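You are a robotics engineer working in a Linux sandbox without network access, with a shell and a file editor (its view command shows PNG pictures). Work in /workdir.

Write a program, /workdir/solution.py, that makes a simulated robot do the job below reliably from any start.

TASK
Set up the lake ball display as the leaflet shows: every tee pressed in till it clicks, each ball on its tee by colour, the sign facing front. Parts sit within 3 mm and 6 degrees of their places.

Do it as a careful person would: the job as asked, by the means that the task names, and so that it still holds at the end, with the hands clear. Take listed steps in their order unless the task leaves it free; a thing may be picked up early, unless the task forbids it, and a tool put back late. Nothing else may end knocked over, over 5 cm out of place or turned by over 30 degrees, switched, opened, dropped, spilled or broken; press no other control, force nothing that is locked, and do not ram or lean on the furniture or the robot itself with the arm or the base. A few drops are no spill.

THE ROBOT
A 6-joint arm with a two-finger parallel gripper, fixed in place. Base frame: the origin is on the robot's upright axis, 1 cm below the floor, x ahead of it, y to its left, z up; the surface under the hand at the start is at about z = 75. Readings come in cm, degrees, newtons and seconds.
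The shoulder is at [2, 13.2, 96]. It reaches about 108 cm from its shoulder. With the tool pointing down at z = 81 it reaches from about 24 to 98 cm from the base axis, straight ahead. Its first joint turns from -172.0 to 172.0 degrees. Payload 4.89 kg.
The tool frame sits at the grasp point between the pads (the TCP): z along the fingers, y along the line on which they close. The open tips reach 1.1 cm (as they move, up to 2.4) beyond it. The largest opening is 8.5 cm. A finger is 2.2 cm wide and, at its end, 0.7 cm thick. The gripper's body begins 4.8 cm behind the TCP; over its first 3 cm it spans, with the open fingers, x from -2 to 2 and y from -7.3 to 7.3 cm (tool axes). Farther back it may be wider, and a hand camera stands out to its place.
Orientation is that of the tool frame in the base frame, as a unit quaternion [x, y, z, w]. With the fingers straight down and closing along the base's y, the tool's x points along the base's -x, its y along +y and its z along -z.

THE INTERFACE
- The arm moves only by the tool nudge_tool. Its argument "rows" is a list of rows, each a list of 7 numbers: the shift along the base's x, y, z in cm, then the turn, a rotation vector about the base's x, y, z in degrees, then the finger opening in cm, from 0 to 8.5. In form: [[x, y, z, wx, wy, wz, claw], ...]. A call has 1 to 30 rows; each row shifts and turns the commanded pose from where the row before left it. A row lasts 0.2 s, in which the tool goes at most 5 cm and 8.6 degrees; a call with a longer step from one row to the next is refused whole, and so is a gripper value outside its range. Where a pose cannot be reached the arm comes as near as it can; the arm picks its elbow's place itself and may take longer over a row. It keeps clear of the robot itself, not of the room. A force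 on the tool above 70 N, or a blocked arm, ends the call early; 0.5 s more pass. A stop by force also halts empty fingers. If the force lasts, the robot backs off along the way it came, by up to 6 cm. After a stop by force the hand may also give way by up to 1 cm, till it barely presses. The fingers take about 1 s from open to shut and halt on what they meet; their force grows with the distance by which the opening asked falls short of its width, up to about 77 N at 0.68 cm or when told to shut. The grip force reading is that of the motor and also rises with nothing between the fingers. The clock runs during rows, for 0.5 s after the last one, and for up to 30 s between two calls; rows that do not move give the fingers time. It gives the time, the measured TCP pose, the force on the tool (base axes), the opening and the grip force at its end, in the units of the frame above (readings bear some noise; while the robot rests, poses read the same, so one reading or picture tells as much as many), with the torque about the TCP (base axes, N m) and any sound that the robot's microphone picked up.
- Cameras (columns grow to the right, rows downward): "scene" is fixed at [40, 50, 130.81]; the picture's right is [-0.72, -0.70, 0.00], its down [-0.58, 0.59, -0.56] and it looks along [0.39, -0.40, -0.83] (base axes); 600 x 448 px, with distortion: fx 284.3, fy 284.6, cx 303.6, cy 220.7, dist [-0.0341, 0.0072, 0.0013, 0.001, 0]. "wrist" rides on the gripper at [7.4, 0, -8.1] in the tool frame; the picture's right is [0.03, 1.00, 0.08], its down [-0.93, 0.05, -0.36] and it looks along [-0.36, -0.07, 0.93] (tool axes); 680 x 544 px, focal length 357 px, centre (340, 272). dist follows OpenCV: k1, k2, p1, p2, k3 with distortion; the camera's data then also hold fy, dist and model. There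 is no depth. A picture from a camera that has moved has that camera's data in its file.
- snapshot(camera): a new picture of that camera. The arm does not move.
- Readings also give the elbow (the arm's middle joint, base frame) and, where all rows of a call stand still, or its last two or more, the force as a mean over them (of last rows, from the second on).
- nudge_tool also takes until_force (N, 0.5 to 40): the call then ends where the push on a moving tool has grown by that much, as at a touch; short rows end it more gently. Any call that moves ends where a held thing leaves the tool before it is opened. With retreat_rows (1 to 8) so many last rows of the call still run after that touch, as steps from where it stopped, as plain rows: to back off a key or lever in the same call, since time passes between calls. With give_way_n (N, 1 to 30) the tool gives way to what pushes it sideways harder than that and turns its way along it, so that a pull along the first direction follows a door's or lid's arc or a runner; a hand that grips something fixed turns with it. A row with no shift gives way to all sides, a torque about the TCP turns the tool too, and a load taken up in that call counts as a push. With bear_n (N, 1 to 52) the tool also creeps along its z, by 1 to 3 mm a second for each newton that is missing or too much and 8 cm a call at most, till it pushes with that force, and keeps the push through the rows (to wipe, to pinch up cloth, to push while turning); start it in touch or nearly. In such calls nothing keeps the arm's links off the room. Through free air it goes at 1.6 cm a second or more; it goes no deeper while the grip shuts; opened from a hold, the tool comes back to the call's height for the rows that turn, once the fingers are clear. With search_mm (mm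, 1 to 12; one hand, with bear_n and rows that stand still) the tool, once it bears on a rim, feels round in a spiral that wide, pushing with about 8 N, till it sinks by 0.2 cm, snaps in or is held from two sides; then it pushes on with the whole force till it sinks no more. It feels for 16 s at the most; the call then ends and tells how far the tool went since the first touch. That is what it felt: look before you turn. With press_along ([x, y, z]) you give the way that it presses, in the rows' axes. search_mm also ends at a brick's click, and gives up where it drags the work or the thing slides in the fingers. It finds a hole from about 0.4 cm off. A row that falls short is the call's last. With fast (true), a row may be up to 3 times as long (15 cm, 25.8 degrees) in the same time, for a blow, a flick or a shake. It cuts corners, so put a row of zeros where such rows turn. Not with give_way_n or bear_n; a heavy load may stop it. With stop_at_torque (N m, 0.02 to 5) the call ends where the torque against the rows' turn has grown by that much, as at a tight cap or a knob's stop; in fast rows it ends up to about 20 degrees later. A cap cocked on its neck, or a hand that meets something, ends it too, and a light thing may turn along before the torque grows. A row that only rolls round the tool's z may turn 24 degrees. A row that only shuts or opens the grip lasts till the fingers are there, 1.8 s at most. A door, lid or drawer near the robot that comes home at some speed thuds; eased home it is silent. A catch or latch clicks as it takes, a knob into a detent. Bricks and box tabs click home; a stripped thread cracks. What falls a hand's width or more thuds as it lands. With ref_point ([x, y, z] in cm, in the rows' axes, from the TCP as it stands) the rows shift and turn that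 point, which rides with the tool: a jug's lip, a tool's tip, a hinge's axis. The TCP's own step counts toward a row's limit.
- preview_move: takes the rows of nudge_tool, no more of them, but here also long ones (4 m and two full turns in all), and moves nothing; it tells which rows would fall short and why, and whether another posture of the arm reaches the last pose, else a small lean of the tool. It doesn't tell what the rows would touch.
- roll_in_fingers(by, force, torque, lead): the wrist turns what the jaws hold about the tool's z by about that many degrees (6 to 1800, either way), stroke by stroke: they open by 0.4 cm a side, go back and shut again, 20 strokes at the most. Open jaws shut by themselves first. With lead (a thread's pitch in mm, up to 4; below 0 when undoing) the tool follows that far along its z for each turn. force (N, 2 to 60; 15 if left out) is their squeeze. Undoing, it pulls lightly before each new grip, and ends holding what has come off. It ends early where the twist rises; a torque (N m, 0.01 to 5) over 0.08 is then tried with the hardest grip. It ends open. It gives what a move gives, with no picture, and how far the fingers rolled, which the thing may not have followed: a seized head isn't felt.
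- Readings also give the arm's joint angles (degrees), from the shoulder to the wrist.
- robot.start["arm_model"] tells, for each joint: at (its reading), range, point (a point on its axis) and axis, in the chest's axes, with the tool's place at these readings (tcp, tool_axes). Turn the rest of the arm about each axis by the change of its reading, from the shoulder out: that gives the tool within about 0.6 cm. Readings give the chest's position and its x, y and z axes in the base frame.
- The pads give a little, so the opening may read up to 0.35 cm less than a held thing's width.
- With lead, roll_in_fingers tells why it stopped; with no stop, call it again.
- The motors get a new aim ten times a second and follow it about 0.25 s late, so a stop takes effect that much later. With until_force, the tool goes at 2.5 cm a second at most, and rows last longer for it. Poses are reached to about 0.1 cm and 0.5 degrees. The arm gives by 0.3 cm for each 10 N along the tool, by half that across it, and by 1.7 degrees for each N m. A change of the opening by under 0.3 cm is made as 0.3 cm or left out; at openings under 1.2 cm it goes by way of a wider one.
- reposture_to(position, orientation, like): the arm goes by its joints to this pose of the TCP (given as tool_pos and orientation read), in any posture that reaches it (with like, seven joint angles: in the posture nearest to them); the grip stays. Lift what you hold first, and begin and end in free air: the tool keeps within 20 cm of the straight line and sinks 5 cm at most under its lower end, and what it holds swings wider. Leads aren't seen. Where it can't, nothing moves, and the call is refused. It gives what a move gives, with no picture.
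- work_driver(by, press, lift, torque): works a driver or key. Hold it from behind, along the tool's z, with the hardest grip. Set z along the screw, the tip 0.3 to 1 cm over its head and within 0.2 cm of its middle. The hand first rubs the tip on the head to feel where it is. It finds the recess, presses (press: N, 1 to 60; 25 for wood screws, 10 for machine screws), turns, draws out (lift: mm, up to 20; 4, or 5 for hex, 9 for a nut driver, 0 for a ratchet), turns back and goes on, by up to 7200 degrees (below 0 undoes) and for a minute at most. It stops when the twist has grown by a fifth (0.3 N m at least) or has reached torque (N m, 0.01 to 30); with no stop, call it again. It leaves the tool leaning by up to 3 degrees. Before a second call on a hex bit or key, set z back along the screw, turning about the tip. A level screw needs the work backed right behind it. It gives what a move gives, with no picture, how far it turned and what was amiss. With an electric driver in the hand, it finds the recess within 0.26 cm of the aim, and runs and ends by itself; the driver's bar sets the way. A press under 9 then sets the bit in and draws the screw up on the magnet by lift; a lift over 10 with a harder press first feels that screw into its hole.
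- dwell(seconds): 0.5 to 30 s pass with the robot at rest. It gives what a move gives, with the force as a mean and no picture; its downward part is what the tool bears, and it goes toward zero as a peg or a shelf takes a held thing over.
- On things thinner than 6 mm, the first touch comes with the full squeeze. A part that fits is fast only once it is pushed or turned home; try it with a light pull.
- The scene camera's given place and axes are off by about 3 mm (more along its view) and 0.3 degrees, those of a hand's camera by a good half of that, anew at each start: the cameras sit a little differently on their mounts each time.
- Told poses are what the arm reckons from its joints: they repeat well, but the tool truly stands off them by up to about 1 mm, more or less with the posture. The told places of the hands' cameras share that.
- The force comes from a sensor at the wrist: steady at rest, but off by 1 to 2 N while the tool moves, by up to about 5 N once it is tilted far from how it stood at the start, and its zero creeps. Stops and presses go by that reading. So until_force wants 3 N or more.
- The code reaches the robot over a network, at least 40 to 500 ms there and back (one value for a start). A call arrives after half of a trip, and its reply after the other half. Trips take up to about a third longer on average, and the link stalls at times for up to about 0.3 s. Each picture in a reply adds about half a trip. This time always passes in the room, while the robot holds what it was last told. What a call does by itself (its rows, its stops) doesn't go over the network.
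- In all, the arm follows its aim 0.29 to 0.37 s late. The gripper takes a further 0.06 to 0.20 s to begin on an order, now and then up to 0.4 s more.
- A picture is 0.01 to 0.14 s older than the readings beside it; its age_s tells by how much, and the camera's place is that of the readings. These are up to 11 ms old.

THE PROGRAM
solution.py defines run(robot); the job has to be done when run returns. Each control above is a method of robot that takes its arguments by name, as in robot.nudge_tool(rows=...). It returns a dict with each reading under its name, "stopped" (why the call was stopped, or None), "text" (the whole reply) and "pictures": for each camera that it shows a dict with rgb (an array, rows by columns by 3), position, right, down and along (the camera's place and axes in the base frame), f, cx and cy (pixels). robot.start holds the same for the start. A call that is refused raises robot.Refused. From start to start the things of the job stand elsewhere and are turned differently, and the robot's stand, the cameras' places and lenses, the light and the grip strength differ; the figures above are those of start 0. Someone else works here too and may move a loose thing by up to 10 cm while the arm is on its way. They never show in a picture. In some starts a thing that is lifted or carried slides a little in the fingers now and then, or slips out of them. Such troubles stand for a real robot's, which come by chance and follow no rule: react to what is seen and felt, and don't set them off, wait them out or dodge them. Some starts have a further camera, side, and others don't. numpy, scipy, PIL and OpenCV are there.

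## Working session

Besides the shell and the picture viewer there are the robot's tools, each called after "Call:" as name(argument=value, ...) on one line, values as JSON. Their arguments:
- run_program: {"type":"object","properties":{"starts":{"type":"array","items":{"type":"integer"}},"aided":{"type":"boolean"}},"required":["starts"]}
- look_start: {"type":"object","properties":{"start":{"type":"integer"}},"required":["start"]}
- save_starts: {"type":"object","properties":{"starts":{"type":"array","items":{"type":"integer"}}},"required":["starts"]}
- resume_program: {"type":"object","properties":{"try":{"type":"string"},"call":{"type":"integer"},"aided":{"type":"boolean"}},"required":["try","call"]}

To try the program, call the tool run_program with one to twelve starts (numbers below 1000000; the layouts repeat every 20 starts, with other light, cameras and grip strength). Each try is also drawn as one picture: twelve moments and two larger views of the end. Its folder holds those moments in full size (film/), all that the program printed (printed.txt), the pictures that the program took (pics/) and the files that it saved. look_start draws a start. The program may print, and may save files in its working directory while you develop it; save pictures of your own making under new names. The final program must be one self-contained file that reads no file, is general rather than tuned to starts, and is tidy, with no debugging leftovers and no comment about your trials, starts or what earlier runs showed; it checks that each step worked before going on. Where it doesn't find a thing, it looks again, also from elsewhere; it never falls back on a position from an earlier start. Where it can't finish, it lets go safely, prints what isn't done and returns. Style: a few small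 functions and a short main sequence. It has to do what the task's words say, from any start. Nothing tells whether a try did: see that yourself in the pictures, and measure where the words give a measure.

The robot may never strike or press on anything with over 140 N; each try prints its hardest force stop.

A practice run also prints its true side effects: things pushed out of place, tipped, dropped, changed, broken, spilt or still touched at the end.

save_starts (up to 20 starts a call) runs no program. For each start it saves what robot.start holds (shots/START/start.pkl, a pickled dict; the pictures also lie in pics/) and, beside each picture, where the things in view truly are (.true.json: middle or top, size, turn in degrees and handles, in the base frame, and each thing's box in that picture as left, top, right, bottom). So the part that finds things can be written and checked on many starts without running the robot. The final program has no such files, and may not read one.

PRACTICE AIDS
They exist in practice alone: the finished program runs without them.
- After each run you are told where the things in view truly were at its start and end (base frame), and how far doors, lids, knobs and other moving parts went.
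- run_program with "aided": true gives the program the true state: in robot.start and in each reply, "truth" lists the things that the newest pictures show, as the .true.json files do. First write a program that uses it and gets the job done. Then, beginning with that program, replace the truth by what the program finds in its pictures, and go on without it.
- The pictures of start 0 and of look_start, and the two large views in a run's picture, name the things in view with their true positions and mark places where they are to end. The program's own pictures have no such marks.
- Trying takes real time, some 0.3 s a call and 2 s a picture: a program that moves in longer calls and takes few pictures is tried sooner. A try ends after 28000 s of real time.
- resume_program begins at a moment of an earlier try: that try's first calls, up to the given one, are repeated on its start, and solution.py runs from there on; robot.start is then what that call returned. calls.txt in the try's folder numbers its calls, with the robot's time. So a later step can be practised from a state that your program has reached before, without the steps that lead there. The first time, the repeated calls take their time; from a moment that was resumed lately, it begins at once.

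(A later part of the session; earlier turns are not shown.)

```bash
cd /workdir && cat src/4_job.py
```

```text
# ---------------------------------------------------------------- looking over the table

# A place is a kind of part and the number of its seat. These are in the leaflet's order.
PLACES = [(kind, index) for kind in ("long step", "tall step", "tee", "post", "sign", "ball")
          for index in range(len(seats(kind)))]
KIT_COLOURS = ["orange"] + 3 * ["white"] + 2 * ["yellow"]
# Reach, bearing and tilt of the tool for the pictures that cover the work area.
SURVEY = [(45, 58, 10), (45, 15, 10), (45, -30, 10), (68, -22, 0), (68, 10, 0), (68, 40, 0)]


class Bench:
    """What is known about the table and the things on it."""

    def __init__(self):
        self.table = ROUGH_TABLE_HEIGHT
        self.base = self.leaflet = self.colours = None
        self.fixtures, self.loose, self.faults = [], [], []
        self.fitted = {}  # for each filled place, the grip with which its part was put in
        self.swerves = cycle((0, 7, -7, 14, -14))

    def seated(self, place):
        """The part as it sits in its place."""
        kind, index = place
        return Thing(kind, self.base.pose @ shift(*seats(kind)[index] * self.base.scale), self.base.scale,
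                     colour=self.colours[index] if kind == "ball" else None)

    def missing(self):
        return [place for place in PLACES if place not in self.fitted]

    def display(self):
        return [self.seated(place) for place in self.fitted]

    def obstacles(self, but=None):
        things = [Thing("table", shift(60, 0, self.table - 20), size=(200, 300, 40)),
                  Thing("stand", shift(2, 0, 70), size=(38, 58, 26)), self.base]
        return [thing for thing in things + self.fixtures + self.display() + self.loose if thing not in (None, but)]

    def unhidden(self, view):
        """The view without the pixels that the fitted parts take up."""
        view = deepcopy(view)
        for part in self.display():
            view.cover(part.corners())
        return view

    def lay_flat(self, part):
        """Sets a lying part exactly on the table or the base, if it is about that high."""
        level = self.table + 2 * self.base.half[2] * (self.base.distance(part.middle) < 1)
        height = level + part.half.min()
        if abs(part.middle[2] - height) < (0.45 if part.kind == "sign" else 0.9):
            part.middle[2] = height


def overview(arm, bench):
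    """Views of the whole work area, from other places each time."""
    arm.claw, swerve, views = WIDE_OPEN, next(bench.swerves), []
    for reach, angle, tilt in SURVEY:
        tool = shift(*SHOULDER) @ turn(Z * (angle + swerve)) @ shift(reach, 0, 24) @ turn(Y * tilt) @ FINGERS_DOWN
        arm.travel(postures_for(tool[None])[0], bench.obstacles())
        views.append(arm.view())
    return views


def look_around(arm, bench, point, distance, count, lean=38, front=None):
    """Views of a point from different sides; if it has a front, rather from there."""
    sides, shares = np.array(list(product(range(0, 360, 15), (1, 0.5)))).T
    cameras = (shift(*point) @ turn(np.outer(sides, Z)) @ turn(np.outer(180 + lean * shares, Y))
               @ turn(Z * -90) @ shift(0, 0, -distance))
    penalties, views = 12 * (1 - shares), []
    if front is not None:
        penalties += 20 * ramp(abs(wrap(sides - bearing(front))), 45, 135)
    for _ in range(count):
        side = sides[arm.reach_any(cameras @ inv(arm.mount), bench.obstacles(), penalties)]
        penalties = penalties + 24 * ramp(abs(wrap(sides - side)), 90, 0)
        views.append(arm.view())
    return views


def keep_out(leaflet):
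    """The leaflet, and the room's sides behind it and beyond the table's end."""
    level = shift(*leaflet.middle) @ turn(Z * bearing(leaflet.pose[:3, 0]))
    return [Thing("card", leaflet.pose @ shift(0, 0, -4), size=(44, 32, 10)),
            Thing("wall", level @ shift(0, 40, 0), size=(300, 40, 200)),
            Thing("wall", level @ shift(92, 0, 0), size=(40, 300, 200))]


def take_stock(bench, views):
    """Lists the loose parts that the views show."""
    views = [bench.unhidden(view) for view in views]
    for view in views:
        view.cover(bench.leaflet.corners())
    bench.fixtures, bench.loose = keep_out(bench.leaflet), []
    known = views, bench.table, bench.base.scale
    flat = [part for kind in ("sign", "long step", "tall step", "post") for part in find_parts(kind, *known)]
    for part in flat:
        bench.lay_flat(part)
    for part in flat + find_balls(*known) + spot_tees(*known):
        room = min(thing.distance(part.middle) for thing in bench.obstacles())
        within_reach = part.middle[0] > 18 and norm((part.middle - SHOULDER)[:2]) < 100
        if within_reach and room > min(0.45, 0.9 * part.half.min()):
            bench.loose.append(part)
    bench.loose.sort(key=lambda part: bench.base.distance(part.middle) > 1)  # what lies on the base goes first
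    bench.fixtures += find_cash_box(views, bench.table, bench.leaflet)
    note("stock", "".join(p.colour[0].upper() if p.colour else p.kind[:2] + " " for p in bench.loose))  #dev
    keep_bench(bench)  #dev


def get_bearings(arm, bench, _attempt):
    """Finds the base, reads the leaflet and lists the parts."""
    views = overview(arm, bench)
    bench.base = find_base(views, bench.table)
    bench.table = bench.base.middle[2] - bench.base.half[2]
    bench.leaflet = find_leaflet(views, bench.table)
    bench.fixtures = keep_out(bench.leaflet)
    bench.colours = read_colours(bench.leaflet, views)
    if sorted(bench.colours) != KIT_COLOURS:
        raise Setback("the leaflet's colours do not show clearly")
    close = look_around(arm, bench, bench.base.middle, 29, 3, 45) + look_around(arm, bench, bench.base.middle, 25, 1, 5)
    error = calibrate(bench.base, close + clearest(views, bench.base.middle, 2))
    bench.table = bench.base.middle[2] - bench.base.half[2]
    arm.mount_error = arm.mount_error @ error
    for view in views:
        view.pose = view.pose @ error
    note("base", bench.base.middle, bearing(bench.base.pose[:3, 0]), "size", bench.base.scale * 26, "table", bench.table, "".join(c[0] for c in bench.colours))  #dev
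    take_stock(bench, views)


def track_base(bench, views):
    """Follows small shifts of the base. Tells False if it is missing from views that should show it."""
    views = [bench.unhidden(view) for view in views]
    pose, quality = measure(bench.base, views, (0.5, 0.5, 0.02, 0, 0, 2), 0.8)
    edges = bench.base.points(felt_outline("base", bench.base.size / 2)[:, 0])
    in_view = sum(view.sees(edges).sum() for view in views)
    note("track", quality, (pose - bench.base.pose)[:3, 3], turn_between(bench.base.pose, pose)[2], in_view)  #dev
    if in_view < 30:
        return True
    if quality > 0.6 and (in_view > 80 or norm((pose - bench.base.pose)[:3, 3]) > 0.35):
        bench.base.pose = pose
    return quality > 0.6


def look_again(arm, bench):
    views = overview(arm, bench)
    if not track_base(bench, clearest(views, bench.base.middle)):
        pose = find_base(views, bench.table).pose
        bench.base.pose = raised(pose, bench.base.middle[2] - pose[2, 3])
    if not track_base(bench, look_around(arm, bench, bench.base.middle, 34, 2)):
        raise Setback("the base does not show clearly")
    take_stock(bench, views)


def look_at_display(arm, bench):
    views = look_around(arm, bench, bench.base.middle + 9 * Z, 33, 2, front=-bench.base.pose[:3, 1])
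    if not track_base(bench, views):
        raise Setback("the base is no longer where it was")
    return views


def measure_lying(part, views):
    """Measures a post or the sign as lying flat or, if that fits clearly better, aslant."""
    part.pose, quality = measure(part, views, (1, 1, 0.3 * (part.kind == "sign"), 0, 0, 8), 1)
    aslant = part.pose
    for reach in (1, 0.5, 0.3, 0.2):
        aslant, better = measure(part.posed(aslant), views, (1, 1, 1, 6, 6, 6), reach)
    note("lying", quality, better, (aslant - part.pose)[:3, 3], turn_between(part.pose, aslant))  #dev
    if quality < 0.8 and better > quality + 0.2:
        part.pose, quality = aslant, better
    return quality > 0.55 and orient(part, views)


def examine(arm, bench, part):
    """Measures a loose part from close by, or strikes it off the list if it is not there."""
    views = look_around(arm, bench, part.middle, 22, 2)
    if part.kind == "tee":
        found = [tee for tee in find_tees(views, bench.table, part.scale)
                 if all(thing.distance(tee.middle) > 0 for thing in bench.display())]
        for tee in found:
            if abs(tee.pose[2, 2]) < 0.15:
                tee.pose = frame(tee.middle, tee.pose[:3, 2] * (1, 1, 0), Z)
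                bench.lay_flat(tee)
    else:
        found = [part] if measure_lying(part, views) else []
        if part.kind == "sign":
            bench.lay_flat(part)
    for thing in found:
        thing.close_views = views
    note("examined", part.kind, len(found), found[0].middle if found else "", [round(float(t.pose[2, 2]), 3) for t in found])  #dev
    bench.loose = found + [other for other in bench.loose if other is not part and not any(
        other.kind == thing.kind == "tee" and thing.distance(other.middle) < 2.6 for thing in found)]


def locate(arm, bench, wanted):
    """A loose part like the wanted one."""
    while parts := [part for part in bench.loose if (part.kind, part.colour) == (wanted.kind, wanted.colour)]:
        part = parts[0]
        if part.close_views or part.kind in ("ball", *STEP_ROWS):
            return part
        try:
            examine(arm, bench, part)
        except Setback:
            note("SETBACK examine", part.kind, part.middle)  #dev
            bench.loose.remove(part)
    raise Setback("it is not to be seen")


# ---------------------------------------------------------------- picking up

# For each kind, the least turn about its upright that leaves it as it was.
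SYMMETRY = {"long step": 180, "tall step": 180, "tee": 15, "post": 180, "sign": 360, "ball": 15}
SPARE_OPENING, SQUEEZE = 1.5, 0.8


def grips(part):
    """Tool poses in the part's frame that grip it, each with a cost for being less sure."""
    top = part.half[2]
    sides = turn(np.outer(np.arange(0, 360, 90 if part.kind == "post" else SYMMETRY[part.kind]), Z))
    # A hold is the place (x, z) of the middle of the pads' ends, the tool's tilt and a cost.
    if part.kind == "tee":
        holds = [(0, top - 0.8, 0, 0), (0, top - 0.2, 0, 3), (0, top - 0.4, 20, 4)]
        holds += [(x, top - 0.3, tilt, 7 * x) for x in (1.1, 1.25) for tilt in (35, 45, 55)]
    elif part.kind == "post":
        holds = [(1.0, z, tilt, 0.2 * abs(z) + 0.03 * abs(tilt - 45))
                 for z in (-1.5, 0, 1.5, 3) for tilt in (30, 45, 60, 75, 90)]
    elif part.kind == "sign":
        sides = turn(np.outer((90, -90), X))
        holds = [(x, out + 0.5 * abs(np.sin(np.radians(2 * tilt))), tilt, 0.2 * abs(x) + 0.02 * abs(tilt) + 6 * out)
                 for x in (-3, -2, -1, 0, 1, 2, 3) for out in (0.1, 0.5, 0.93) for tilt in range(-60, 61, 15)]
    elif part.kind == "ball":
        holds = [(0, 0, tilt, 0.05 * tilt) for tilt in (0, 15, 30, 45)]
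    else:
        holds = [(0, top - depth, tilt, 0.05 * tilt + 4 * (0.5 - depth)) for depth in (0.5, 0.1) for tilt in (0, 15, 30)]
    ends = [FINGERS_DOWN @ turn(Z * roll) @ shift(0, 0, 1.1 - finger_tip(part.grip_width)) for roll in (0, 180)]
    poses, costs = zip(*[(side @ shift(x, 0, z) @ turn(Y * tilt) @ end, cost)
                         for side, (x, z, tilt, cost), end in product(sides, holds, ends)])
    return np.array(poses), np.array(costs)


def alike_poses(thing):
    return thing.pose @ turn(np.outer(np.arange(0, 360, SYMMETRY[thing.kind]), Z))


def jaw_sweep(arm, part):
    """The hand's spheres, both shut on a part and opened around it, and some along the camera's sight."""
    sight = [(*share * arm.mount[:3, 3], 0.8) for share in (0.4, 0.55, 0.7, 0.85)]
    return np.vstack([sight] + [hand_spheres(part.grip_width + spare, arm.mount) for spare in (0, SPARE_OPENING)])


def wood_risk(bench, part, tools):
    """For each tool pose, how likely the opened finger tips come down on a wooden holder."""
    sides = (part.grip_width + SPARE_OPENING) / 2 + np.array([-0.3, 0.3, 0.9])
    tips = apply(tools, lattice((-1.3, -0.6, 0, 0.6, 1.3), [*sides, *-sides], [finger_tip(part.grip_width)]))
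    wood = [view.likeness("wood", tips) for view in part.close_views]
    return (np.mean(wood or [0], axis=0) * (tips[..., 2] < bench.table + 1.7)).max(1)


def best_placing(arm, bench, seat, grip, start, margin=0.0):
    """The cost of the handiest way to put a gripped part in its seat, and the posture for it."""
    tools = alike_poses(seat) @ grip
    postures = postures_for(tools)
    costs = working_costs(tools, jaw_sweep(arm, seat), bench.obstacles(), margin) + wrist_work(start, postures)
    return costs.min(), postures[costs.argmin()]


def choose_grip(arm, bench, part, seat, attempt):
    """The grip and posture that suit both the part as it lies and its seat. Later attempts vary it."""
    poses, costs = grips(part)
    tools = part.pose @ poses
    costs += 12 * wood_risk(bench, part, tools) + 8 * ramp(part.distance((tools @ arm.mount)[:, :3, 3]), 7, 4)
    costs += np.random.default_rng(attempt).uniform(0, attempt, len(costs))
    postures = postures_for(tools)
    costs = (np.tile(costs, 2) + working_costs(tools, jaw_sweep(arm, part), bench.obstacles(but=part))
             + wrist_work(arm.posture, postures))
    best, best_cost = None, np.inf
    for tried, index in enumerate(np.argsort(costs)):
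        if costs[index] + 0.2 * tried >= best_cost:
            break
        grip = poses[index % len(poses)]
        cost = costs[index] + best_placing(arm, bench, seat, grip, postures[index])[0]
        if cost < best_cost:
            best, best_cost = (grip, postures[index]), cost
    if best is None:
        keep_bench(bench)  #dev
        raise Setback("there is no room to grip it")
    note("grip", part.kind, best_cost, best[0][:3, 3], best[0][:3, 2], best[1])  #dev
    return best


def let_go(arm, part):
    arm.held = None
    arm.set_claw(part.grip_width + SPARE_OPENING)
    arm.move(backed_off(arm.tool), step=1.3)


def shut_on(arm, part, tool):
    """Brings the opened fingers to a tool pose, narrower if they meet something, and grips the part there."""
    start = arm.tool
    for _ in range(2):
        if arm.move(tool, step=0.35, until_force=6) or norm((arm.tool - tool)[:3, 3]) < 0.25:
            break
        arm.move(start, step=1.3)
        arm.set_claw(part.grip_width + 0.4 * SPARE_OPENING)
    else:
        raise Setback("the fingers met something")
    arm.set_claw(part.grip_width - SQUEEZE)
    note("gap", arm.gap, part.grip_width, arm.reading["wrist_force"], arm.reading["grasp_force"])  #dev
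    if abs(arm.gap + 0.05 - part.grip_width) > 0.35:
        let_go(arm, part)
        raise Setback("the grip missed it")


def push_flat(arm, bench, sign):
    """Pushes the sign off whatever its long edge leans on, with the shut finger tips."""
    uphill = unit(sign.pose[:3, 2] * sign.pose[2, 2] * (1, 1, 0))
    x, y, _ = sign.middle + (sign.half[2] + 1.6) * uphill
    heights, sides = np.array(list(product((1.4, 2.6), (-1, 1)))).T
    tools = np.array([frame((x, y, bench.table + height + finger_tip(0)), -Z, side * np.cross(uphill, Z))
                      for height, side in zip(heights, sides)])
    arm.set_claw(0)
    costs = working_costs(tools, arm.body(), bench.obstacles()) + 8 * np.tile(heights, 2)
    tool = tools[arm.reach_any(raised(tools, HOVER), bench.obstacles(), costs, margin=0)]
    if arm.move(tool, step=0.3, until_force=5):
        arm.move(shift(*-4.5 * uphill) @ tool, step=0.4, until_force=8)
    arm.move(raised(arm.tool, HOVER), step=1)


def pick(arm, bench, seat, attempt):
    part = locate(arm, bench, seat)
    if part.kind == "sign" and abs(part.pose[2, 2]) > 0.12:
        push_flat(arm, bench, part)
        raise Setback("it lies aslant")
    grip, posture = choose_grip(arm, bench, part, seat, attempt)
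    arm.travel(posture + (0, 0, HOVER, 0, 0, 0), bench.obstacles())
    arm.set_claw(part.grip_width + SPARE_OPENING)
    spread = 1, 1, 0.1 * (part.kind == "ball"), 0, 0, 8 * (SYMMETRY[part.kind] > 90)
    pose, quality = measure(part, [arm.view()], spread, 0.8)
    note("relook", quality, (pose - part.pose)[:3, 3], turn_between(part.pose, pose)[2])  #dev
    if quality < 0.55:
        raise Setback("it is no longer where it was")
    part.pose = pose
    shut_on(arm, part, part.pose @ grip)
    arm.held, arm.taken_at = part.moved(inv(arm.tool)), arm.posture
    arm.held.middle[1] = 0  # the jaws have centred it
    bench.loose.remove(part)
    arm.move(raised(arm.tool, HOVER), step=1)


def put_back(arm, bench):
    """Sets the held part down, if possible where it was taken from."""
    with suppress(Setback):
        arm.travel(arm.taken_at + (0, 0, HOVER, 0, 0, 0), bench.obstacles())
    if part := arm.held:
        arm.move(raised(arm.tool, bench.table - arm.tool[2, 3]), step=0.25, until_force=4)
        let_go(arm, part)


# ---------------------------------------------------------------- fitting

def check_hold(arm, view):
    """Corrects the held part's pose if the view shows that it has slid in the fingers."""
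    def merit(fit):
        return fit[1] - 0.28 * norm((fit[0] - part.pose)[:3, 3]) - 0.01 * norm(turn_between(fit[0], part.pose))

    part = arm.held.moved(arm.tool)
    tilt = {"ball": 0, "tee": 0.1}.get(part.kind, 0.5)
    swing, swings, doubt = (3, range(-9, 10, 3), 0.5) if part.kind == "sign" else (tilt, [0], 0.28)
    slides = product((0, -0.5, 0.5), [0], (0, -0.5, 0.5), [0], swings, [0])
    pose, quality = max((measure(part, [view], (0.12, 0.05, 0.3, tilt, swing, tilt), 0.25, arm.tool, slide)
                         for slide in slides), key=merit)
    note("in hand", quality, (inv(arm.tool) @ pose - arm.held.pose)[:3, 3], turn_between(arm.held.pose, inv(arm.tool) @ pose), np.abs(part.posed(pose).corners() - part.corners()).max())  #dev
    if part.kind == "sign" and quality < 0.6:
        raise Setback("it has turned in the fingers")
    if quality > 0.55 and np.abs(part.posed(pose).corners() - part.corners()).max() > doubt:
        arm.held.pose = inv(arm.tool) @ pose


def line_up(arm, bench, place):
    """Brings the held part over its place, and gives the tool pose at which it is home."""
    hover = ENGAGEMENT[place[0]] + 2
    for _ in range(4):
        cost, posture = best_placing(arm, bench, bench.seated(place), inv(arm.held.pose), arm.posture, -0.3)
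        if cost < np.inf:
            arm.travel(posture + (0, 0, hover, 0, 0, 0), bench.obstacles())
        view = arm.view()
        check_hold(arm, view)
        if not track_base(bench, [view]):
            raise Setback("the base is no longer where it was")
        homes = alike_poses(bench.seated(place)) @ inv(arm.held.pose)
        home = min(homes, key=lambda home: norm(turn_between(arm.tool, home)))
        if norm((raised(home, hover) - arm.tool)[:3, 3]) < 1:
            return home
    raise Setback("it could not be lined up")


def trial_aims(seat, home):
    """Tool poses around the reckoned one, the likeliest first."""
    closing = home[:3, 1]
    offsets = 0.16 * lattice(range(-2, 3), range(-5, 6), [0])
    for across, along, _ in sorted(offsets, key=lambda offset: np.hypot(1.4 * offset[0], offset[1])):
        if seat.kind == "sign":
            yield seat.pose @ twist((0, along, 0, 0, 0, 7 * across)) @ inv(seat.pose) @ home
        else:
            yield shift(*across * closing + along * np.cross(closing, Z)) @ home


def feel_in(arm, seat, home):
    """Lowers the held part gently; where it meets the rim, lifts it and tries a little aside."""
    rim = ENGAGEMENT[seat.kind] * seat.scale
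    arm.move(raised(home, rim + 0.8), step=0.3, until_force=6)
    for aim in trial_aims(seat, home):
        arm.follow([raised(aim, (arm.tool - home)[2, 3])])
        if arm.move(raised(aim, -0.8), step=0.13, until_force=4 if seat.kind == "ball" else 7):
            raise Setback("there is nothing under it")
        height = (arm.tool - home)[2, 3]
        note("touch", (arm.tool - home)[:3, 3], arm.reading["wrist_force"])  #dev
        if height < 0.8:
            if height > 0.25 and seat.kind != "ball":
                arm.move(raised(arm.tool, -1.2), step=0.1, until_force=12)
            return
        arm.move(raised(arm.tool, max(rim - height, 0) + 0.5))
    raise Setback("it does not go in")


def sits_right(bench, place, views):
    seat = bench.seated(place)
    fits = [measure(seat, [view], (0.3, 0.3, 0.1, 0, 0, 0), 0.4) for view in views]
    note("check", place, [(round(float(q), 2), (p - seat.pose)[:3, 3]) for p, q in fits])  #dev
    return any(quality > 0.45 and norm((pose - seat.pose)[:3, 3]) < 0.45 for pose, quality in fits)


def confirm(arm, bench, place, views):
    """Makes sure, by these views or further ones, that a part sits in its place."""
    if not (track_base(bench, views) and sits_right(bench, place, views)):
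        views = look_around(arm, bench, bench.seated(place).middle, 30, 3)
        if not track_base(bench, views):
            raise Setback("the base is no longer where it was")
        if not sits_right(bench, place, views):
            del bench.fitted[place]
            raise Setback("it is not in its place")


def press_on(arm, bench, tee):
    """Presses on a tee with the shut finger tips, harder step by step, till it clicks."""
    arm.set_claw(0)
    tools = alike_poses(tee) @ shift(0, 0, tee.half[2] + finger_tip(0)) @ FINGERS_DOWN
    tool = tools[arm.reach_any(raised(tools, 1.2), bench.obstacles(), margin=0)]
    unloaded = arm.reading["wrist_force"][2]
    if not arm.move(raised(tool, -0.8), step=0.15, until_force=5):
        for force in (16, 30, 42, 51, 57, 59):
            if not arm.clicked:
                arm.move(raised(arm.tool, (arm.reading["wrist_force"][2] - unloaded - force) / STIFFNESS), step=0.15)
    note("pressed", arm.clicked, (arm.tool - tool)[:3, 3], arm.reading["wrist_force"])  #dev
    arm.move(raised(arm.tool, HOVER), step=1)


def click_home(arm, bench, place):
    for _ in range(3):
        if not arm.clicked:
            press_on(arm, bench, bench.seated(place))
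        if arm.clicked:
            return
        confirm(arm, bench, place, [arm.view()])
    bench.faults.append(f"tee {place[1] + 1} did not click")


def centre_sign(arm, bench, place):
    """Slides the sign till it is midway between the posts."""
    for _ in range(4):
        views, sign = look_at_display(arm, bench), bench.seated(place)
        pose, quality = measure(sign, views, (0.5, 0.05, 0.1, 0, 0, 0), 1, sign.pose)
        error = (inv(sign.pose) @ pose)[0, 3]
        note("centre", quality, (inv(sign.pose) @ pose)[:3, 3], title_contrast(sign, views))  #dev
        if quality < 0.45 or abs(error) < 0.15:
            return
        tool = sign.pose @ bench.fitted[place]
        arm.reach_any(backed_off(tool)[None], bench.obstacles(), margin=0)
        arm.set_claw(sign.grip_width + SPARE_OPENING)
        shut_on(arm, sign, tool)
        bench.fitted[place] = shift(-error, 0, 0) @ bench.fitted[place]
        tool = sign.pose @ bench.fitted[place]
        arm.follow([raised(arm.tool, 0.3), raised(tool, 0.3), tool])
        let_go(arm, sign)
    bench.faults.append("the sign is not centred")


def fit(arm, bench, attempt, place):
    """Fetches the part for a place, puts it in and checks it."""
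    if attempt:
        look_again(arm, bench)
    if place not in bench.fitted:
        pick(arm, bench, bench.seated(place), attempt)
        home, arm.clicked = line_up(arm, bench, place), False
        feel_in(arm, bench.seated(place), home)
        bench.fitted[place] = inv(bench.seated(place).pose) @ arm.tool
        let_go(arm, arm.held)
    if place[0] == "sign":
        centre_sign(arm, bench, place)
    confirm(arm, bench, place, [arm.view()])
    if place[0] == "tee":
        click_home(arm, bench, place)


def inspect(arm, bench, attempt):
    """Looks the finished display over, and strikes off what no longer sits in its place."""
    if attempt:
        look_again(arm, bench)
    views = look_at_display(arm, bench)
    for place in PLACES[PLACES.index(("sign", 0)):]:
        with suppress(Setback):
            confirm(arm, bench, place, views)
    sign = bench.seated(("sign", 0))
    if orient(sign, views) and sign.pose[2, 2] < 0:
        bench.faults.append("the sign is upside down")
    if bench.missing():
        look_again(arm, bench)


# ---------------------------------------------------------------- the job

def persist(step, arm, bench, *details):
    """Repeats a step, each time with an empty hand, till it works."""
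    for attempt in range(8):
        try:
            return step(arm, bench, attempt, *details)
        except Setback as setback:
            note("SETBACK", step.__name__, *details, setback)  #dev
            reason = setback
        if arm.held:
            with suppress(Setback):
                put_back(arm, bench)
    raise reason


def run(robot):
    arm, bench = Arm(robot), Bench()
    try:
        persist(get_bearings, arm, bench)
        for _ in range(3):
            for place in bench.missing():
                persist(fit, arm, bench, place)
            persist(inspect, arm, bench)
            if not bench.missing():
                break
    except Setback as setback:
        bench.faults.append(f"stopped because {setback}")
    undone = [f"{kind} {index + 1} is not in place" for kind, index in bench.missing()] + bench.faults
    print("Not done: " + "; ".join(undone) if undone else "The display is set up.")
```

```bash
cd /workdir && cat src/3_arm.py; cat src/9_dev.py; cat dev.py
```

```text
# ---------------------------------------------------------------- the arm
# A posture is the TCP's x, y and z, the pitch of the wrist and the angles of the last two joints.

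SHOULDER = np.array([6, 0, 96])
UPPER_ARM, FOREARM, SIDE_OFFSET, WRIST_LINK, HAND_LENGTH = 42.5, 39.2, 13.4, 10, 24.2
JOINT_RANGES = np.array([(-100, 120), (-15, 100), (19, 155), (-60, 262), (-144, 144), (-168, 168)])
LINK_RADII = np.array([7, 7, 7, 7, 5.5, 5, 5, 5, 5.5, 6.5, 6.5])
FINGERS_DOWN = turn(Y * 180)
WIDE_OPEN, HOVER, STIFFNESS = 8.5, 5, 28


def solve_arm(postures):
    """For each posture: the tool's pose, the joint angles and points along the arm's links."""
    target, (pitch, bend, roll) = postures[:, :3] - SHOULDER, postures[:, 3:].T
    link = turn(np.outer(pitch, Y))
    hand = link @ turn(np.outer(90 - bend, X)) @ turn(np.outer(-roll, Z)) @ FINGERS_DOWN
    side = SIDE_OFFSET + HAND_LENGTH * hand[:, 1, 2]
    ahead = np.sqrt(np.maximum(norm(target[:, :2], axis=1) ** 2 - side ** 2, 0))
    swing = bearing(target.T) - bearing((ahead, side))
    wrist = np.column_stack([ahead, side, target[:, 2]]) - HAND_LENGTH * hand[:, :3, 2]
    end = (wrist - WRIST_LINK * link[:, :3, 0]) * (1, 0, 1)
    fold = np.arccos(np.clip((norm(end, axis=1) ** 2 - UPPER_ARM ** 2 - FOREARM ** 2) / (2 * UPPER_ARM * FOREARM), -1, 1))
    fold[np.minimum(ahead, wrist[:, 0]) < 18] = 0
    lift = np.arctan2(end[:, 0], end[:, 2]) - np.arctan2(FOREARM * np.sin(fold), UPPER_ARM + FOREARM * np.cos(fold))
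    elbow = UPPER_ARM * (np.outer(np.sin(lift), X) + np.outer(np.cos(lift), Z))
    points = [*np.linspace(0.4 * elbow, elbow, 3) + SIDE_OFFSET * Y, *np.linspace(elbow, end, 6), end + SIDE_OFFSET * Y, wrist]
    turret = shift(*SHOULDER) @ turn(np.outer(swing, Z))
    tools = turret @ hand
    tools[:, :3, 3] = postures[:, :3]
    joints = np.column_stack([swing, np.degrees(lift), np.degrees(fold), np.degrees(lift + fold) - pitch, bend, roll])
    return tools, joints, apply(turret, np.stack(points, axis=1))


def postures_for(tools):
    """The postures that reach the tool poses: first all with the wrist plain, then with it flipped."""
    wrist = tools[:, :3, 3] - HAND_LENGTH * tools[:, :3, 2] - SHOULDER
    swing = bearing(wrist.T) - np.degrees(np.arcsin(np.minimum(SIDE_OFFSET / norm(wrist[:, :2], axis=1), 1)))
    hand = turn(np.outer(-swing, Z)) @ tools @ FINGERS_DOWN
    pitch, roll = bearing((hand[:, 2, 2], hand[:, 0, 2])), -bearing((hand[:, 1, 1], hand[:, 1, 0]))
    bend = np.degrees(np.arccos(np.clip(-hand[:, 1, 2], -1, 1)))
    return np.vstack([np.column_stack([tools[:, :3, 3], pitch, bend, roll]),
                      np.column_stack([tools[:, :3, 3], wrap(pitch + 180), -bend, wrap(roll + 180)])])


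def hand_spheres(gap, mount):
    """Rows of x, y, z and radius that fill the hand and its camera, in the tool frame."""
    inner, tip = gap / 2, finger_tip(gap)
    knuckle, driver = np.array([inner + 2.55, tip - 5.1]), np.array([5.55 + 0.2 * inner, -6.4 - 0.55 * inner])
    finger = [(x, inner + y, tip, 0) for x in (-1.1, 1.1) for y in (0, 0.75)]
    finger += [(x, inner + 0.4, tip - back, 0.4) for x in (-0.7, 0, 0.7) for back in (0.4, 1.3, 2.6)]
    finger += [(0, inner + 0.65, tip - back, 0.75) for back in (1.6, 2.6, 3.6)]
    finger += [(x, inner + 0.75, tip - 4.45, 0.9) for x in (-1.2, 0, 1.2)]
    finger += [(x, *point, 0.9) for x in (-0.7, 0.7) for point in np.linspace(knuckle, driver, 4)]
    finger += [(0, 2, -6.5, 2.5), (-5, 1, -9, 2.3), (-5, 1, -12, 2.3)]
    body = [(0, 0, z, 5) for z in (-11, -15, -19)]
    camera = apply(mount, lattice((-1.1, 1.1), (-1.1, 1.1, 3), [-1.3]))
    return np.vstack([finger, np.array(finger) * (1, -1, 1, 1), body, np.column_stack([camera, np.full(6, 1.9)])])


def clearances(postures, body, obstacles):
    """For each posture, the room left to each obstacle, to the arm itself and to the joints' ends."""
    tools, joints, links = solve_arm(postures)
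    middles = apply(tools, body[:, :3])
    points, radii = np.concatenate([middles, links], axis=1), np.append(body[:, 3], LINK_RADII)
    room = [(thing.distance(points) - radii).min(1) for thing in obstacles]
    own = norm(middles[:, :, None] - links[:, None, :-2], axis=-1) - body[:, 3:] - LINK_RADII[:-2]
    slack = np.minimum(joints - JOINT_RANGES[:, 0], JOINT_RANGES[:, 1] - joints)
    return np.column_stack([*room, own.min((1, 2)), slack / 2])


def awkwardness(postures, body, obstacles, margin):
    """Grows where a posture is cramped or stretched, or its wrist flipped or singular; infinite if impossible."""
    room = clearances(postures, body, obstacles) - margin
    _, _, fold, _, bend, roll = solve_arm(postures)[1].T
    cost = (2 * np.exp(-room.clip(0) / 0.6).sum(1) + 2 * ramp(fold, 45, 19) + 4 * (bend < 0)
            + 4 * ramp(abs(abs(bend) - 90), 45, 80) + ramp(abs(roll), 150, 168))
    return np.where((room.min(1) > 0.08) & (abs(bend) > 12), cost, np.inf)


def raised(pose, height):
    return shift(0, 0, height) @ pose


def backed_off(tool):
    return tool @ shift(0, 0, -5)


def working_costs(tools, body, obstacles, margin=0.0):
    """The awkwardness of coming down to tool poses and of backing off from them, by posture."""
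    costs = np.zeros(2 * len(tools))
    for poses in (tools, raised(tools, HOVER), backed_off(tools)):
        if (possible := costs < np.inf).any():
            here = awkwardness(postures_for(poses)[possible], body, obstacles, margin)
            costs[possible] = np.maximum(costs[possible], here)
    return costs


def wrist_work(start, postures):
    return np.abs(postures - start)[:, 3:] @ (0.006, 0.006, 0.003)


def fill_path(corners):
    """Postures through the corners, at most a row apart."""
    path = [corners[:1]]
    for start, end in zip(corners, corners[1:]):
        tools = solve_arm(np.linspace(start, end, 9))[0]
        turning = 8 * max(norm(turn_between(*pair)) for pair in zip(tools, tools[1:]))
        count = np.ceil(max(norm((end - start)[:3]) / 4, turning / 7, np.abs(end - start)[3:].max() / 8) - 1e-6)
        path.append(np.linspace(start, end, int(count) + 1)[1:])
    return np.vstack(path)


def detours(start, goal):
    """Corners of paths up, across and down: plain ones, ones that turn the wrist in stages, and swerving ones."""
    def over(posture, height, pull):
        outward = (posture[:3] - SHOULDER)[:2]
        return np.array([*(posture[:2] + pull * (58 * unit(outward) - outward)), height, *posture[3:]])

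    plain, staged = [], []
    for pull, rise in product((0, 0.5, 1), (0, 2, 5, 9, 15, 22, 30)):
        height = max(start[2], goal[2]) + rise
        first, last = over(start, height, pull), over(goal, height, pull)
        for middle in ([], [np.append(first[:3], last[3:])], [np.append(last[:3], first[3:])]):
            plain.append([start, first, *middle, last, goal])
        for early in product((False, True), repeat=3):
            middle = np.append(over((first + last) / 2, height, 1)[:3], np.where(early, goal[3:], start[3:]))
            staged.append([start, first, middle, last, goal])
    swerves = np.random.default_rng(0).normal(size=(300, 6)) * (3, 3, 0, 20, 12, 20)
    return plain, staged, [[start, *corners[1:-1] + swerve, goal] for corners, swerve in zip(cycle(plain + staged), swerves)]


def route(start, goal, body, obstacles):
    """A short and roomy path between two postures."""
    least = np.minimum(clearances(np.array([start, goal]), body, obstacles).min(0) - 0.1, 0.8)
    best, best_cost = None, np.inf
    for group in detours(start, goal):
        for path in sorted((fill_path(np.array(corners)) for corners in group), key=len):
            if len(path) < best_cost:
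                room = clearances(np.vstack([path, (path[1:] + path[:-1]) / 2]), body, obstacles)
                cost = len(path) + ((3 - room.min(1)).clip(0) ** 2).sum()
                if (room > least).all() and cost < best_cost:
                    best, best_cost = path, cost
        if best is not None:
            return best
    keep_route(start, goal, body, obstacles)  #dev
    raise Setback("there is no free path")


class Arm:
    """Moves the robot, and keeps track of the part in its hand (with its pose in the tool frame)."""

    def __init__(self, robot):
        self.robot, self.reading = robot, robot.start
        self.claw, self.held, self.taken_at, self.clicked = WIDE_OPEN, None, None, False
        self.mount = inv(self.tool) @ camera_pose(robot.start["pictures"]["wrist"])
        self.mount_error = np.eye(4)

    @property
    def tool(self):
        attitude = Rotation.from_quat(self.reading["orientation"]).as_rotvec(degrees=True)
        return shift(*self.reading["tool_pos"]) @ turn(attitude)

    @property
    def gap(self):
        return float(np.clip(self.reading["finger_gap"], 0, WIDE_OPEN))

    @property
    def posture(self):
        _, lift, _, fold, wrist, bend, roll = self.reading["joint angles"]
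        return np.array([*self.reading["tool_pos"], lift + fold - wrist, bend, roll])

    def body(self):
        if self.held:
            return np.vstack([hand_spheres(self.gap, self.mount), self.held.spheres()])
        return hand_spheres(self.gap, self.mount)

    def view(self):
        picture = self.robot.snapshot(camera="wrist")["pictures"]["wrist"]
        view = View(picture, self.mount_error, self.tool, self.gap)
        if self.held:
            view.cover(self.held.moved(self.tool).corners())
        keep_view(self, view, picture)  #dev
        return view

    def follow(self, tools, **options):
        """Passes through the tool poses, a row for each. Tells whether nothing stopped it."""
        aim, rows = self.tool, []
        for tool in tools:
            step = np.append((tool - aim)[:3, 3], turn_between(aim, tool)).round(2)
            aim = shift(*aim[:3, 3]) @ twist(step) @ shift(*-aim[:3, 3]) @ aim
            rows.append([*step.tolist(), round(float(self.claw), 2)])
        for first in range(0, len(rows), 30):
            try:
                self.reading = self.robot.nudge_tool(rows=rows[first:first + 30], **options)
            except self.robot.Refused as refusal:
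                raise Setback(f"a move was refused: {refusal}") from refusal
            self.clicked |= any(sound in self.reading["text"].partition("heard:")[2] for sound in ("snap", "click"))
            if self.held and self.gap < self.held.grip_width - 0.45:
                self.held = None
                raise Setback("it slipped out of the fingers")
            if "out of reach" in self.reading["text"]:
                raise Setback("the arm fell short")
            if self.reading["stopped"]:
                return False
        return True

    def move(self, goal, step=3.0, **options):
        """Goes straight to a tool pose. Tells whether nothing stopped it."""
        start = self.tool
        way, turning = (goal - start)[:3, 3], turn_between(start, goal)
        shares = np.linspace(0, 1, int(max(norm(way) / step, norm(turning) / 5)) + 2)[1:]
        tools = turn(np.outer(shares, turning)) @ start
        tools[:, :3, 3] = start[:3, 3] + np.outer(shares, way)
        return self.follow(tools, **options)

    def travel(self, goal, obstacles):
        """Goes to a posture by a free path."""
        for _ in range(3):
            path = route(self.posture, goal, self.body(), obstacles)
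            if not self.follow(solve_arm(path)[0][1:]):
                raise Setback("the arm was stopped on its way")
            if (np.abs(self.posture - goal) < (0.5, 0.5, 0.5, 4, 4, 4)).all():
                return
            note("travel missed", self.posture - goal)  #dev
        raise Setback("the arm did not get there")

    def reach_any(self, tools, obstacles, penalties=0, margin=1.0):
        """Travels to the handiest of some tool poses and gives its index."""
        postures = postures_for(tools)
        costs = (awkwardness(postures, self.body(), obstacles, margin)
                 + wrist_work(self.posture, postures) + np.resize(penalties, len(postures)))
        if costs.min() == np.inf:
            raise Setback("the place is out of reach")
        self.travel(postures[costs.argmin()], obstacles)
        return costs.argmin() % len(tools)

    def set_claw(self, opening):
        self.claw = np.clip(opening, 0, WIDE_OPEN)
        self.follow([self.tool] * 2)


# ---------------------------------------------------------------- development only
import pickle, time, traceback
np.set_printoptions(suppress=True, precision=2, linewidth=220)
DEV = dict(calls=0, views={}, fits=[], truth=[], routes=[], benches=[])


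def note(*words):
    print("[%d]" % DEV["calls"], *[round(float(w), 2) if isinstance(w, (float, np.floating)) else w for w in words], file=open("log.txt", "a"))


def keep_view(arm, view, picture):
    view.number = DEV["calls"]
    DEV["views"][view.number] = dict(picture={k: v for k, v in picture.items() if k != "rgb"}, error=arm.mount_error,
                                     tool=arm.tool, gap=arm.gap, held=arm.held and plain(arm.held), truth=DEV["truth"])


def plain(thing):
    return {k: v for k, v in vars(thing).items() if k != "close_views"} | dict(pose=thing.pose.copy())


def keep_route(start, goal, body, obstacles):
    DEV["routes"].append((DEV["calls"], start, goal, body, [plain(t) for t in obstacles]))


def keep_bench(bench):
    DEV["benches"].append(dict(call=DEV["calls"], table=bench.table, base=plain(bench.base), leaflet=plain(bench.leaflet), fitted=list(bench.fitted),
                               fixtures=[plain(t) for t in bench.fixtures], loose=[plain(t) for t in bench.loose]))


_measure = measure


def measure(thing, views, spread, reach, axes=None, slide=None):
    held = slide is not None
    pose, quality = _measure(thing, views, spread, reach, axes, slide)
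    DEV["fits"].append(dict(call=DEV["calls"], thing=plain(thing), views=[getattr(v, "number", -1) for v in views], spread=spread, reach=reach,
                            axes=axes, held=held, pose=pose, quality=quality,
                            free=[cv2.imencode(".png", v.free.astype(np.uint8))[1] for v in views]))
    return pose, quality


class Logged:
    def __init__(self, robot):
        self.robot, self.start, self.Refused = robot, robot.start, robot.Refused
        self.log = open("moves.txt", "w")
        if "wrist" not in self.start["pictures"]:
            self.start = dict(self.start, pictures=robot.snapshot(camera="wrist")["pictures"])

    def snapshot(self, **options):
        DEV["calls"] += 1
        reply = self.robot.snapshot(**options)
        DEV["truth"] = reply.get("truth", [])
        return reply

    def nudge_tool(self, rows, **options):
        DEV["calls"] += 1
        r = self.robot.nudge_tool(rows=rows, **options)
        known = ("time", "tool_pos", "orientation", "wrist_force", "moment", "finger_gap", "grasp_force", "joint angles", "elbow", "chest", "mean force", "joints allow")
        extra = [line for line in r["text"].splitlines() if not line.startswith(known)]
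        print(DEV["calls"], "t", r["time"], "n", len(rows), np.sum(rows, 0)[:3], "claw", rows[-1][6], options or "", "->", r["tool_pos"], "F", r["wrist_force"],
              "M", r["moment"], "gap", r["finger_gap"], r["grasp_force"], *extra, file=self.log, flush=True)
        if any(w in r["text"].lower() for w in ("thud", "left the", "slip", "crack")) or "out of reach" in r["text"] or "stops so far" in r["text"] and r["stopped"] or r["stopped"] and "until_force" not in options:
            note("!!", *extra)
        return r


_run = run


def run(robot):
    began = time.process_time()
    try:
        _run(Logged(robot))
    except Exception:
        note("CRASH", traceback.format_exc())
    note("cpu", time.process_time() - began)
    pickle.dump(DEV, open("dev.pkl", "wb"))
import sys,glob,pickle,time,json
exec(''.join(open('/workdir/src/%s.py'%n).read() for n in ('1_geometry','2_vision','3_arm','4_job')))
np.set_printoptions(suppress=True,precision=2,linewidth=200)
def note(*a): print(*a)
def keep_bench(b): pass
def keep_route(*a): pass
class Run:
    def __init__(s,name):
        s.dir=sorted(glob.glob('/workdir/runs/*'+name))[-1]; s.dev=pickle.load(open(s.dir+'/dev.pkl','rb')); s.numbers=list(s.dev['views']); s.fits=s.dev['fits']; s.files=sorted(glob.glob(s.dir+'/pics/*wrist.png'),key=lambda f:int(f.split('/')[-1].split('_')[0]))
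    def picture(s,n): return dict(s.dev['views'][n]['picture'],rgb=cv2.imread(s.files[s.numbers.index(n)+1])[...,::-1])
    def view(s,n,error=None):
        d=s.dev['views'][n]; v=View(s.picture(n),d['error'] if error is None else error,d['tool'],d['gap']); v.number=n; v.truth=d['truth']; v.gap=d['gap']; v.held=d['held'] and thing(d['held']); return v
    def fit_views(s,f):
        vs=[s.view(n) for n in f['views']]
        for v,m in zip(vs,f['free']): v.free=cv2.imdecode(m,0).astype(np.float32)
        return vs
    @property
    def error(s): return s.dev['views'][s.numbers[-1]]['error']
    @property
    def mount(s):
        d=s.dev['views'][s.numbers[0]]; return inv(d['tool'])@camera_pose(d['picture'])
def thing(d): return Thing(d['kind'],d['pose'],d['scale'],d['size'],d['colour'])
def draw(view,things,held=False,k=1,colour=(0,0,255),im=None):
    if im is None:
        im=np.ascontiguousarray((view.rgb*(0.75+0.25*view.free[...,None])).clip(0,255).astype(np.uint8)[...,::-1]); im=cv2.resize(im,None,fx=k,fy=k,interpolation=cv2.INTER_CUBIC)
    for t in things:
        P=t.points(outline(t,apply(inv(t.pose@zoom(t.scale)),[view.eye])[0],held)[:,0])
        if t.kind=='leaflet': P=np.vstack([P,t.points(square_edge(np.zeros(3),X*21,Y*14.85)[:,0]),plan_points(t,seats('ball'))])
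        for u in view.project(P): cv2.circle(im,tuple(int(a) for a in ((u+.5)*k).clip(-9999,9999)),1,(255,0,0) if t.kind=='tee' else colour,-1)
    return im
def label(im,text): cv2.putText(im,text,(5,18),0,0.6,(0,0,255),2); return im
def sheet(ims,cols=3,out='v/a.png',k=1):
    ims=list(ims)
    while len(ims)%cols: ims.append(ims[0]*0)
    im=np.vstack([np.hstack(ims[i:i+cols]) for i in range(0,len(ims),cols)]); cv2.imwrite('/workdir/'+out,cv2.resize(im,None,fx=k,fy=k,interpolation=cv2.INTER_AREA))
if __name__=='__main__':
    r=Run(sys.argv[1]); ims=[]
    for n in map(int,sys.argv[2:]):
        n=r.numbers[n] if n<0 else max(m for m in r.numbers if m<=n)
        v=r.view(n,r.error); im=draw(v,[])
        for f in r.fits:
            if n in f['views']: im=draw(v,[thing(f['thing']).posed(f['pose'])],f['held'],im=im)
        ims.append(label(im,str(n)))
    sheet(ims,min(3,len(ims)) if len(ims)!=4 else 2,k=1 if len(ims)<3 or len(ims)==4 else 0.75)
def load_bench(r,i=-1):
    d=r.dev['benches'][i]; b=Bench(); b.table=d['table']; b.base=thing(d['base']); b.leaflet=thing(d['leaflet']); b.fitted=d['fitted']; b.colours='orange yellow yellow white white white'.split()
    b.fixtures=[thing(t) for t in d['fixtures']]; b.loose=[thing(t) for t in d['loose']]; return b
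class FakeArm:
    def __init__(s,r): s.mount=r.mount; s.posture=np.array([55,10,95,0,90,0.])
def held_samples(kind):
    for name,n,f,D,t in pickle.load(open('/workdir/held.pkl','rb'))[kind]:
        v=View(dict(D['picture'],rgb=cv2.imread('/workdir/'+f if f[0]!='/' else f)[...,::-1]),D['error'],D['tool'],D['gap']); v.name=name[9:]+':%d'%n; v.true=t; v.held=thing(D['held']); v.gap=D['gap']; yield v
```

```bash
cd /workdir && cat src/1_geometry.py; ls runs | tail -14; ls runs/027_start601 | head -30
```

```text
"""Sets up the lake ball display in the leaflet's order: steps, tees, posts, sign, balls.

Parts are found in pictures of the wrist camera and measured by matching their outlines.
Grips and paths are chosen with a model of the arm. Lengths are in cm, angles in degrees,
and a pose is a 4 x 4 matrix.
"""
from contextlib import suppress
from copy import deepcopy
from itertools import cycle, product

import cv2
import numpy as np
from numpy.linalg import inv, norm
from scipy.spatial.transform import Rotation

X, Y, Z = np.eye(3)
ROUGH_TABLE_HEIGHT = 75.0

# The kit at full size; its true scale is measured on the base. A part's frame lies in the
# middle of its box, and the display's front is at -y.
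SIZES = {
    "base": (26, 21, 2.3),
    "long step": (17, 5.2, 2.2),
    "tall step": (9, 5.2, 4.4),
    "tee": (1.3, 1.3, 4.1),
    "post": (1.6, 1.6, 15.5),
    "sign": (21, 0.6, 5.6),
    "ball": (4.27, 4.27, 4.27),
}
BUSHES = {
    "tall step": [(0, 0)],
    "long step": [(-4, 0), (4, 0)],
    "base": [(-8, -7.5), (0, -7.5), (8, -7.5)],
}
DOWEL_HOLES = {"tall step": [(-3, 0), (3, 0)], "long step": [(-6.8, 0), (6.8, 0)], "base": []}
STEP_ROWS = {"long step": -1.8, "tall step": 4.0}
SOCKETS = [(-8.5, 8.6), (8.5, 8.6)]
BUSH_RADIUS, DOWEL_HOLE_RADIUS, SOCKET_WIDTH = 0.75, 0.43, 1.66
# How far each part slides into or onto what holds it.
ENGAGEMENT = {"long step": 1.6, "tall step": 1.6, "tee": 1.5, "post": 1.6, "sign": 2.5, "ball": 0.06}
# Height and radius along a tee, from its point to the rim of its cup.
TEE_PROFILE = np.array([(-2.05, 0.08), (-1.55, 0.24), (-0.56, 0.24), (-0.55, 0.6), (-0.25, 0.6),
                        (-0.24, 0.4), (0.95, 0.4), (1.65, 0.65), (2.05, 0.65)])

# The leaflet's card, and on it the middle and size of the plan "from above".
LEAFLET_SIZE, LEAFLET_SLOPE = (42, 29.7, 0.6), 62
PLAN_MIDDLE, PLAN_SIZE = (12.65, -10.4), (8.5, 6.87)


class Setback(Exception):
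    """A step did not go as planned."""


def unit(vectors):
    return vectors / np.maximum(norm(vectors, axis=-1, keepdims=True), 1e-9)


def wrap(angle, low=-180):
    return (angle - low) % 360 + low


def shift(x, y, z):
    pose = np.eye(4)
    pose[:3, 3] = x, y, z
    return pose


def turn(vector):
    """The pose, or poses, turned by a rotation vector."""
    vector = np.asarray(vector, float)
    pose = np.tile(np.eye(4), vector.shape[:-1] + (1, 1))
    pose[..., :3, :3] = Rotation.from_rotvec(vector, degrees=True).as_matrix()
    return pose


def twist(change):
    return shift(*change[:3]) @ turn(change[3:6])


def zoom(scale):
    return np.diag([scale, scale, scale, 1.0])


def frame(origin, z_axis, x_hint):
    """The pose with this z axis whose x axis is nearest to the hint."""
    z_axis = unit(z_axis)
    y_axis = unit(np.cross(z_axis, x_hint))
    pose = shift(*origin)
    pose[:3, :3] = np.column_stack([np.cross(y_axis, z_axis), y_axis, z_axis])
    return pose


def apply(pose, points):
    return np.asarray(points) @ np.swapaxes(pose[..., :3, :3], -1, -2) + pose[..., None, :3, 3]


def turn_between(start, end):
    return Rotation.from_matrix(end[:3, :3] @ start[:3, :3].T).as_rotvec(degrees=True)


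def heading(angle):
    return np.array([np.cos(np.radians(angle)), np.sin(np.radians(angle)), 0])


def bearing(vector):
    return np.degrees(np.arctan2(vector[1], vector[0]))


def lattice(xs, ys, zs):
    return np.array(list(product(xs, ys, zs)), float)


class Thing:
    """A box in the room, with corners that may be rounded."""

    def __init__(self, kind, pose, scale=1.0, size=None, colour=None):
        self.kind, self.pose, self.scale, self.colour = kind, pose, scale, colour
        self.size = np.array(SIZES[kind] if size is None else size, float)
        self.close_views = []

    @property
    def middle(self):
        return self.pose[:3, 3]

    @property
    def half(self):
        return self.size * self.scale / 2

    @property
    def grip_width(self):
        return 2 * self.half[2 if self.kind == "sign" else 1]

    def posed(self, pose):
        return Thing(self.kind, pose, self.scale, self.size, self.colour)

    def moved(self, change):
        return self.posed(change @ self.pose)

    def points(self, full_size_points):
        return apply(self.pose @ zoom(self.scale), full_size_points)

    def corners(self):
        return self.points(lattice(*[(-side / 2, side / 2) for side in self.size]))

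    def distance(self, points):
        rounding = self.half[0] * {"ball": 1, "tee": 0.7}.get(self.kind, 0)
        over = np.abs((points - self.middle) @ self.pose[:3, :3]) - self.half + rounding
        return norm(np.maximum(over, 0), axis=-1) + np.minimum(over.max(-1), 0) - rounding

    def spheres(self):
        """Rows of x, y, z and radius that fill the thing."""
        radius = self.half[0] if self.kind == "ball" else min(self.half.min(), 1.0)
        middles = lattice(*[np.linspace(-side, side, int(np.ceil(1.6 * side)) + 1)
                            for side in self.half - radius])
        return np.column_stack([apply(self.pose, middles), np.full(len(middles), radius)])


def seats(kind):
    """Where the middles of the parts of a kind belong, in the frame of the full-size base."""
    deck = SIZES["base"][2] / 2
    if kind in STEP_ROWS:
        return np.array([(0, STEP_ROWS[kind], deck + SIZES[kind][2] / 2)])
    if kind == "tee":
        rims = [(seats(holder)[0] if holder in STEP_ROWS else np.zeros(3)) + (x, y, SIZES[holder][2] / 2)
                for holder in BUSHES for x, y in BUSHES[holder]]
    elif kind == "post":
        rims = [(x, y, deck) for x, y in SOCKETS]
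    elif kind == "sign":
        rims = [seats("post").mean(0) + Z * SIZES["post"][2] / 2]
    else:
        rims = seats("tee") + Z * SIZES["tee"][2] / 2
    return np.array(rims) + Z * (SIZES[kind][2] / 2 - ENGAGEMENT[kind])


026_start533
026_start547
027_start600
027_start601
027_start605
027_start606
027_start610
027_start611
027_start612
027_start613
027_start614
027_start615
027_start616
027_start617
calls.txt
dev.pkl
film
film.png
log.txt
moves.txt
pics
printed.txt
solution.py
```

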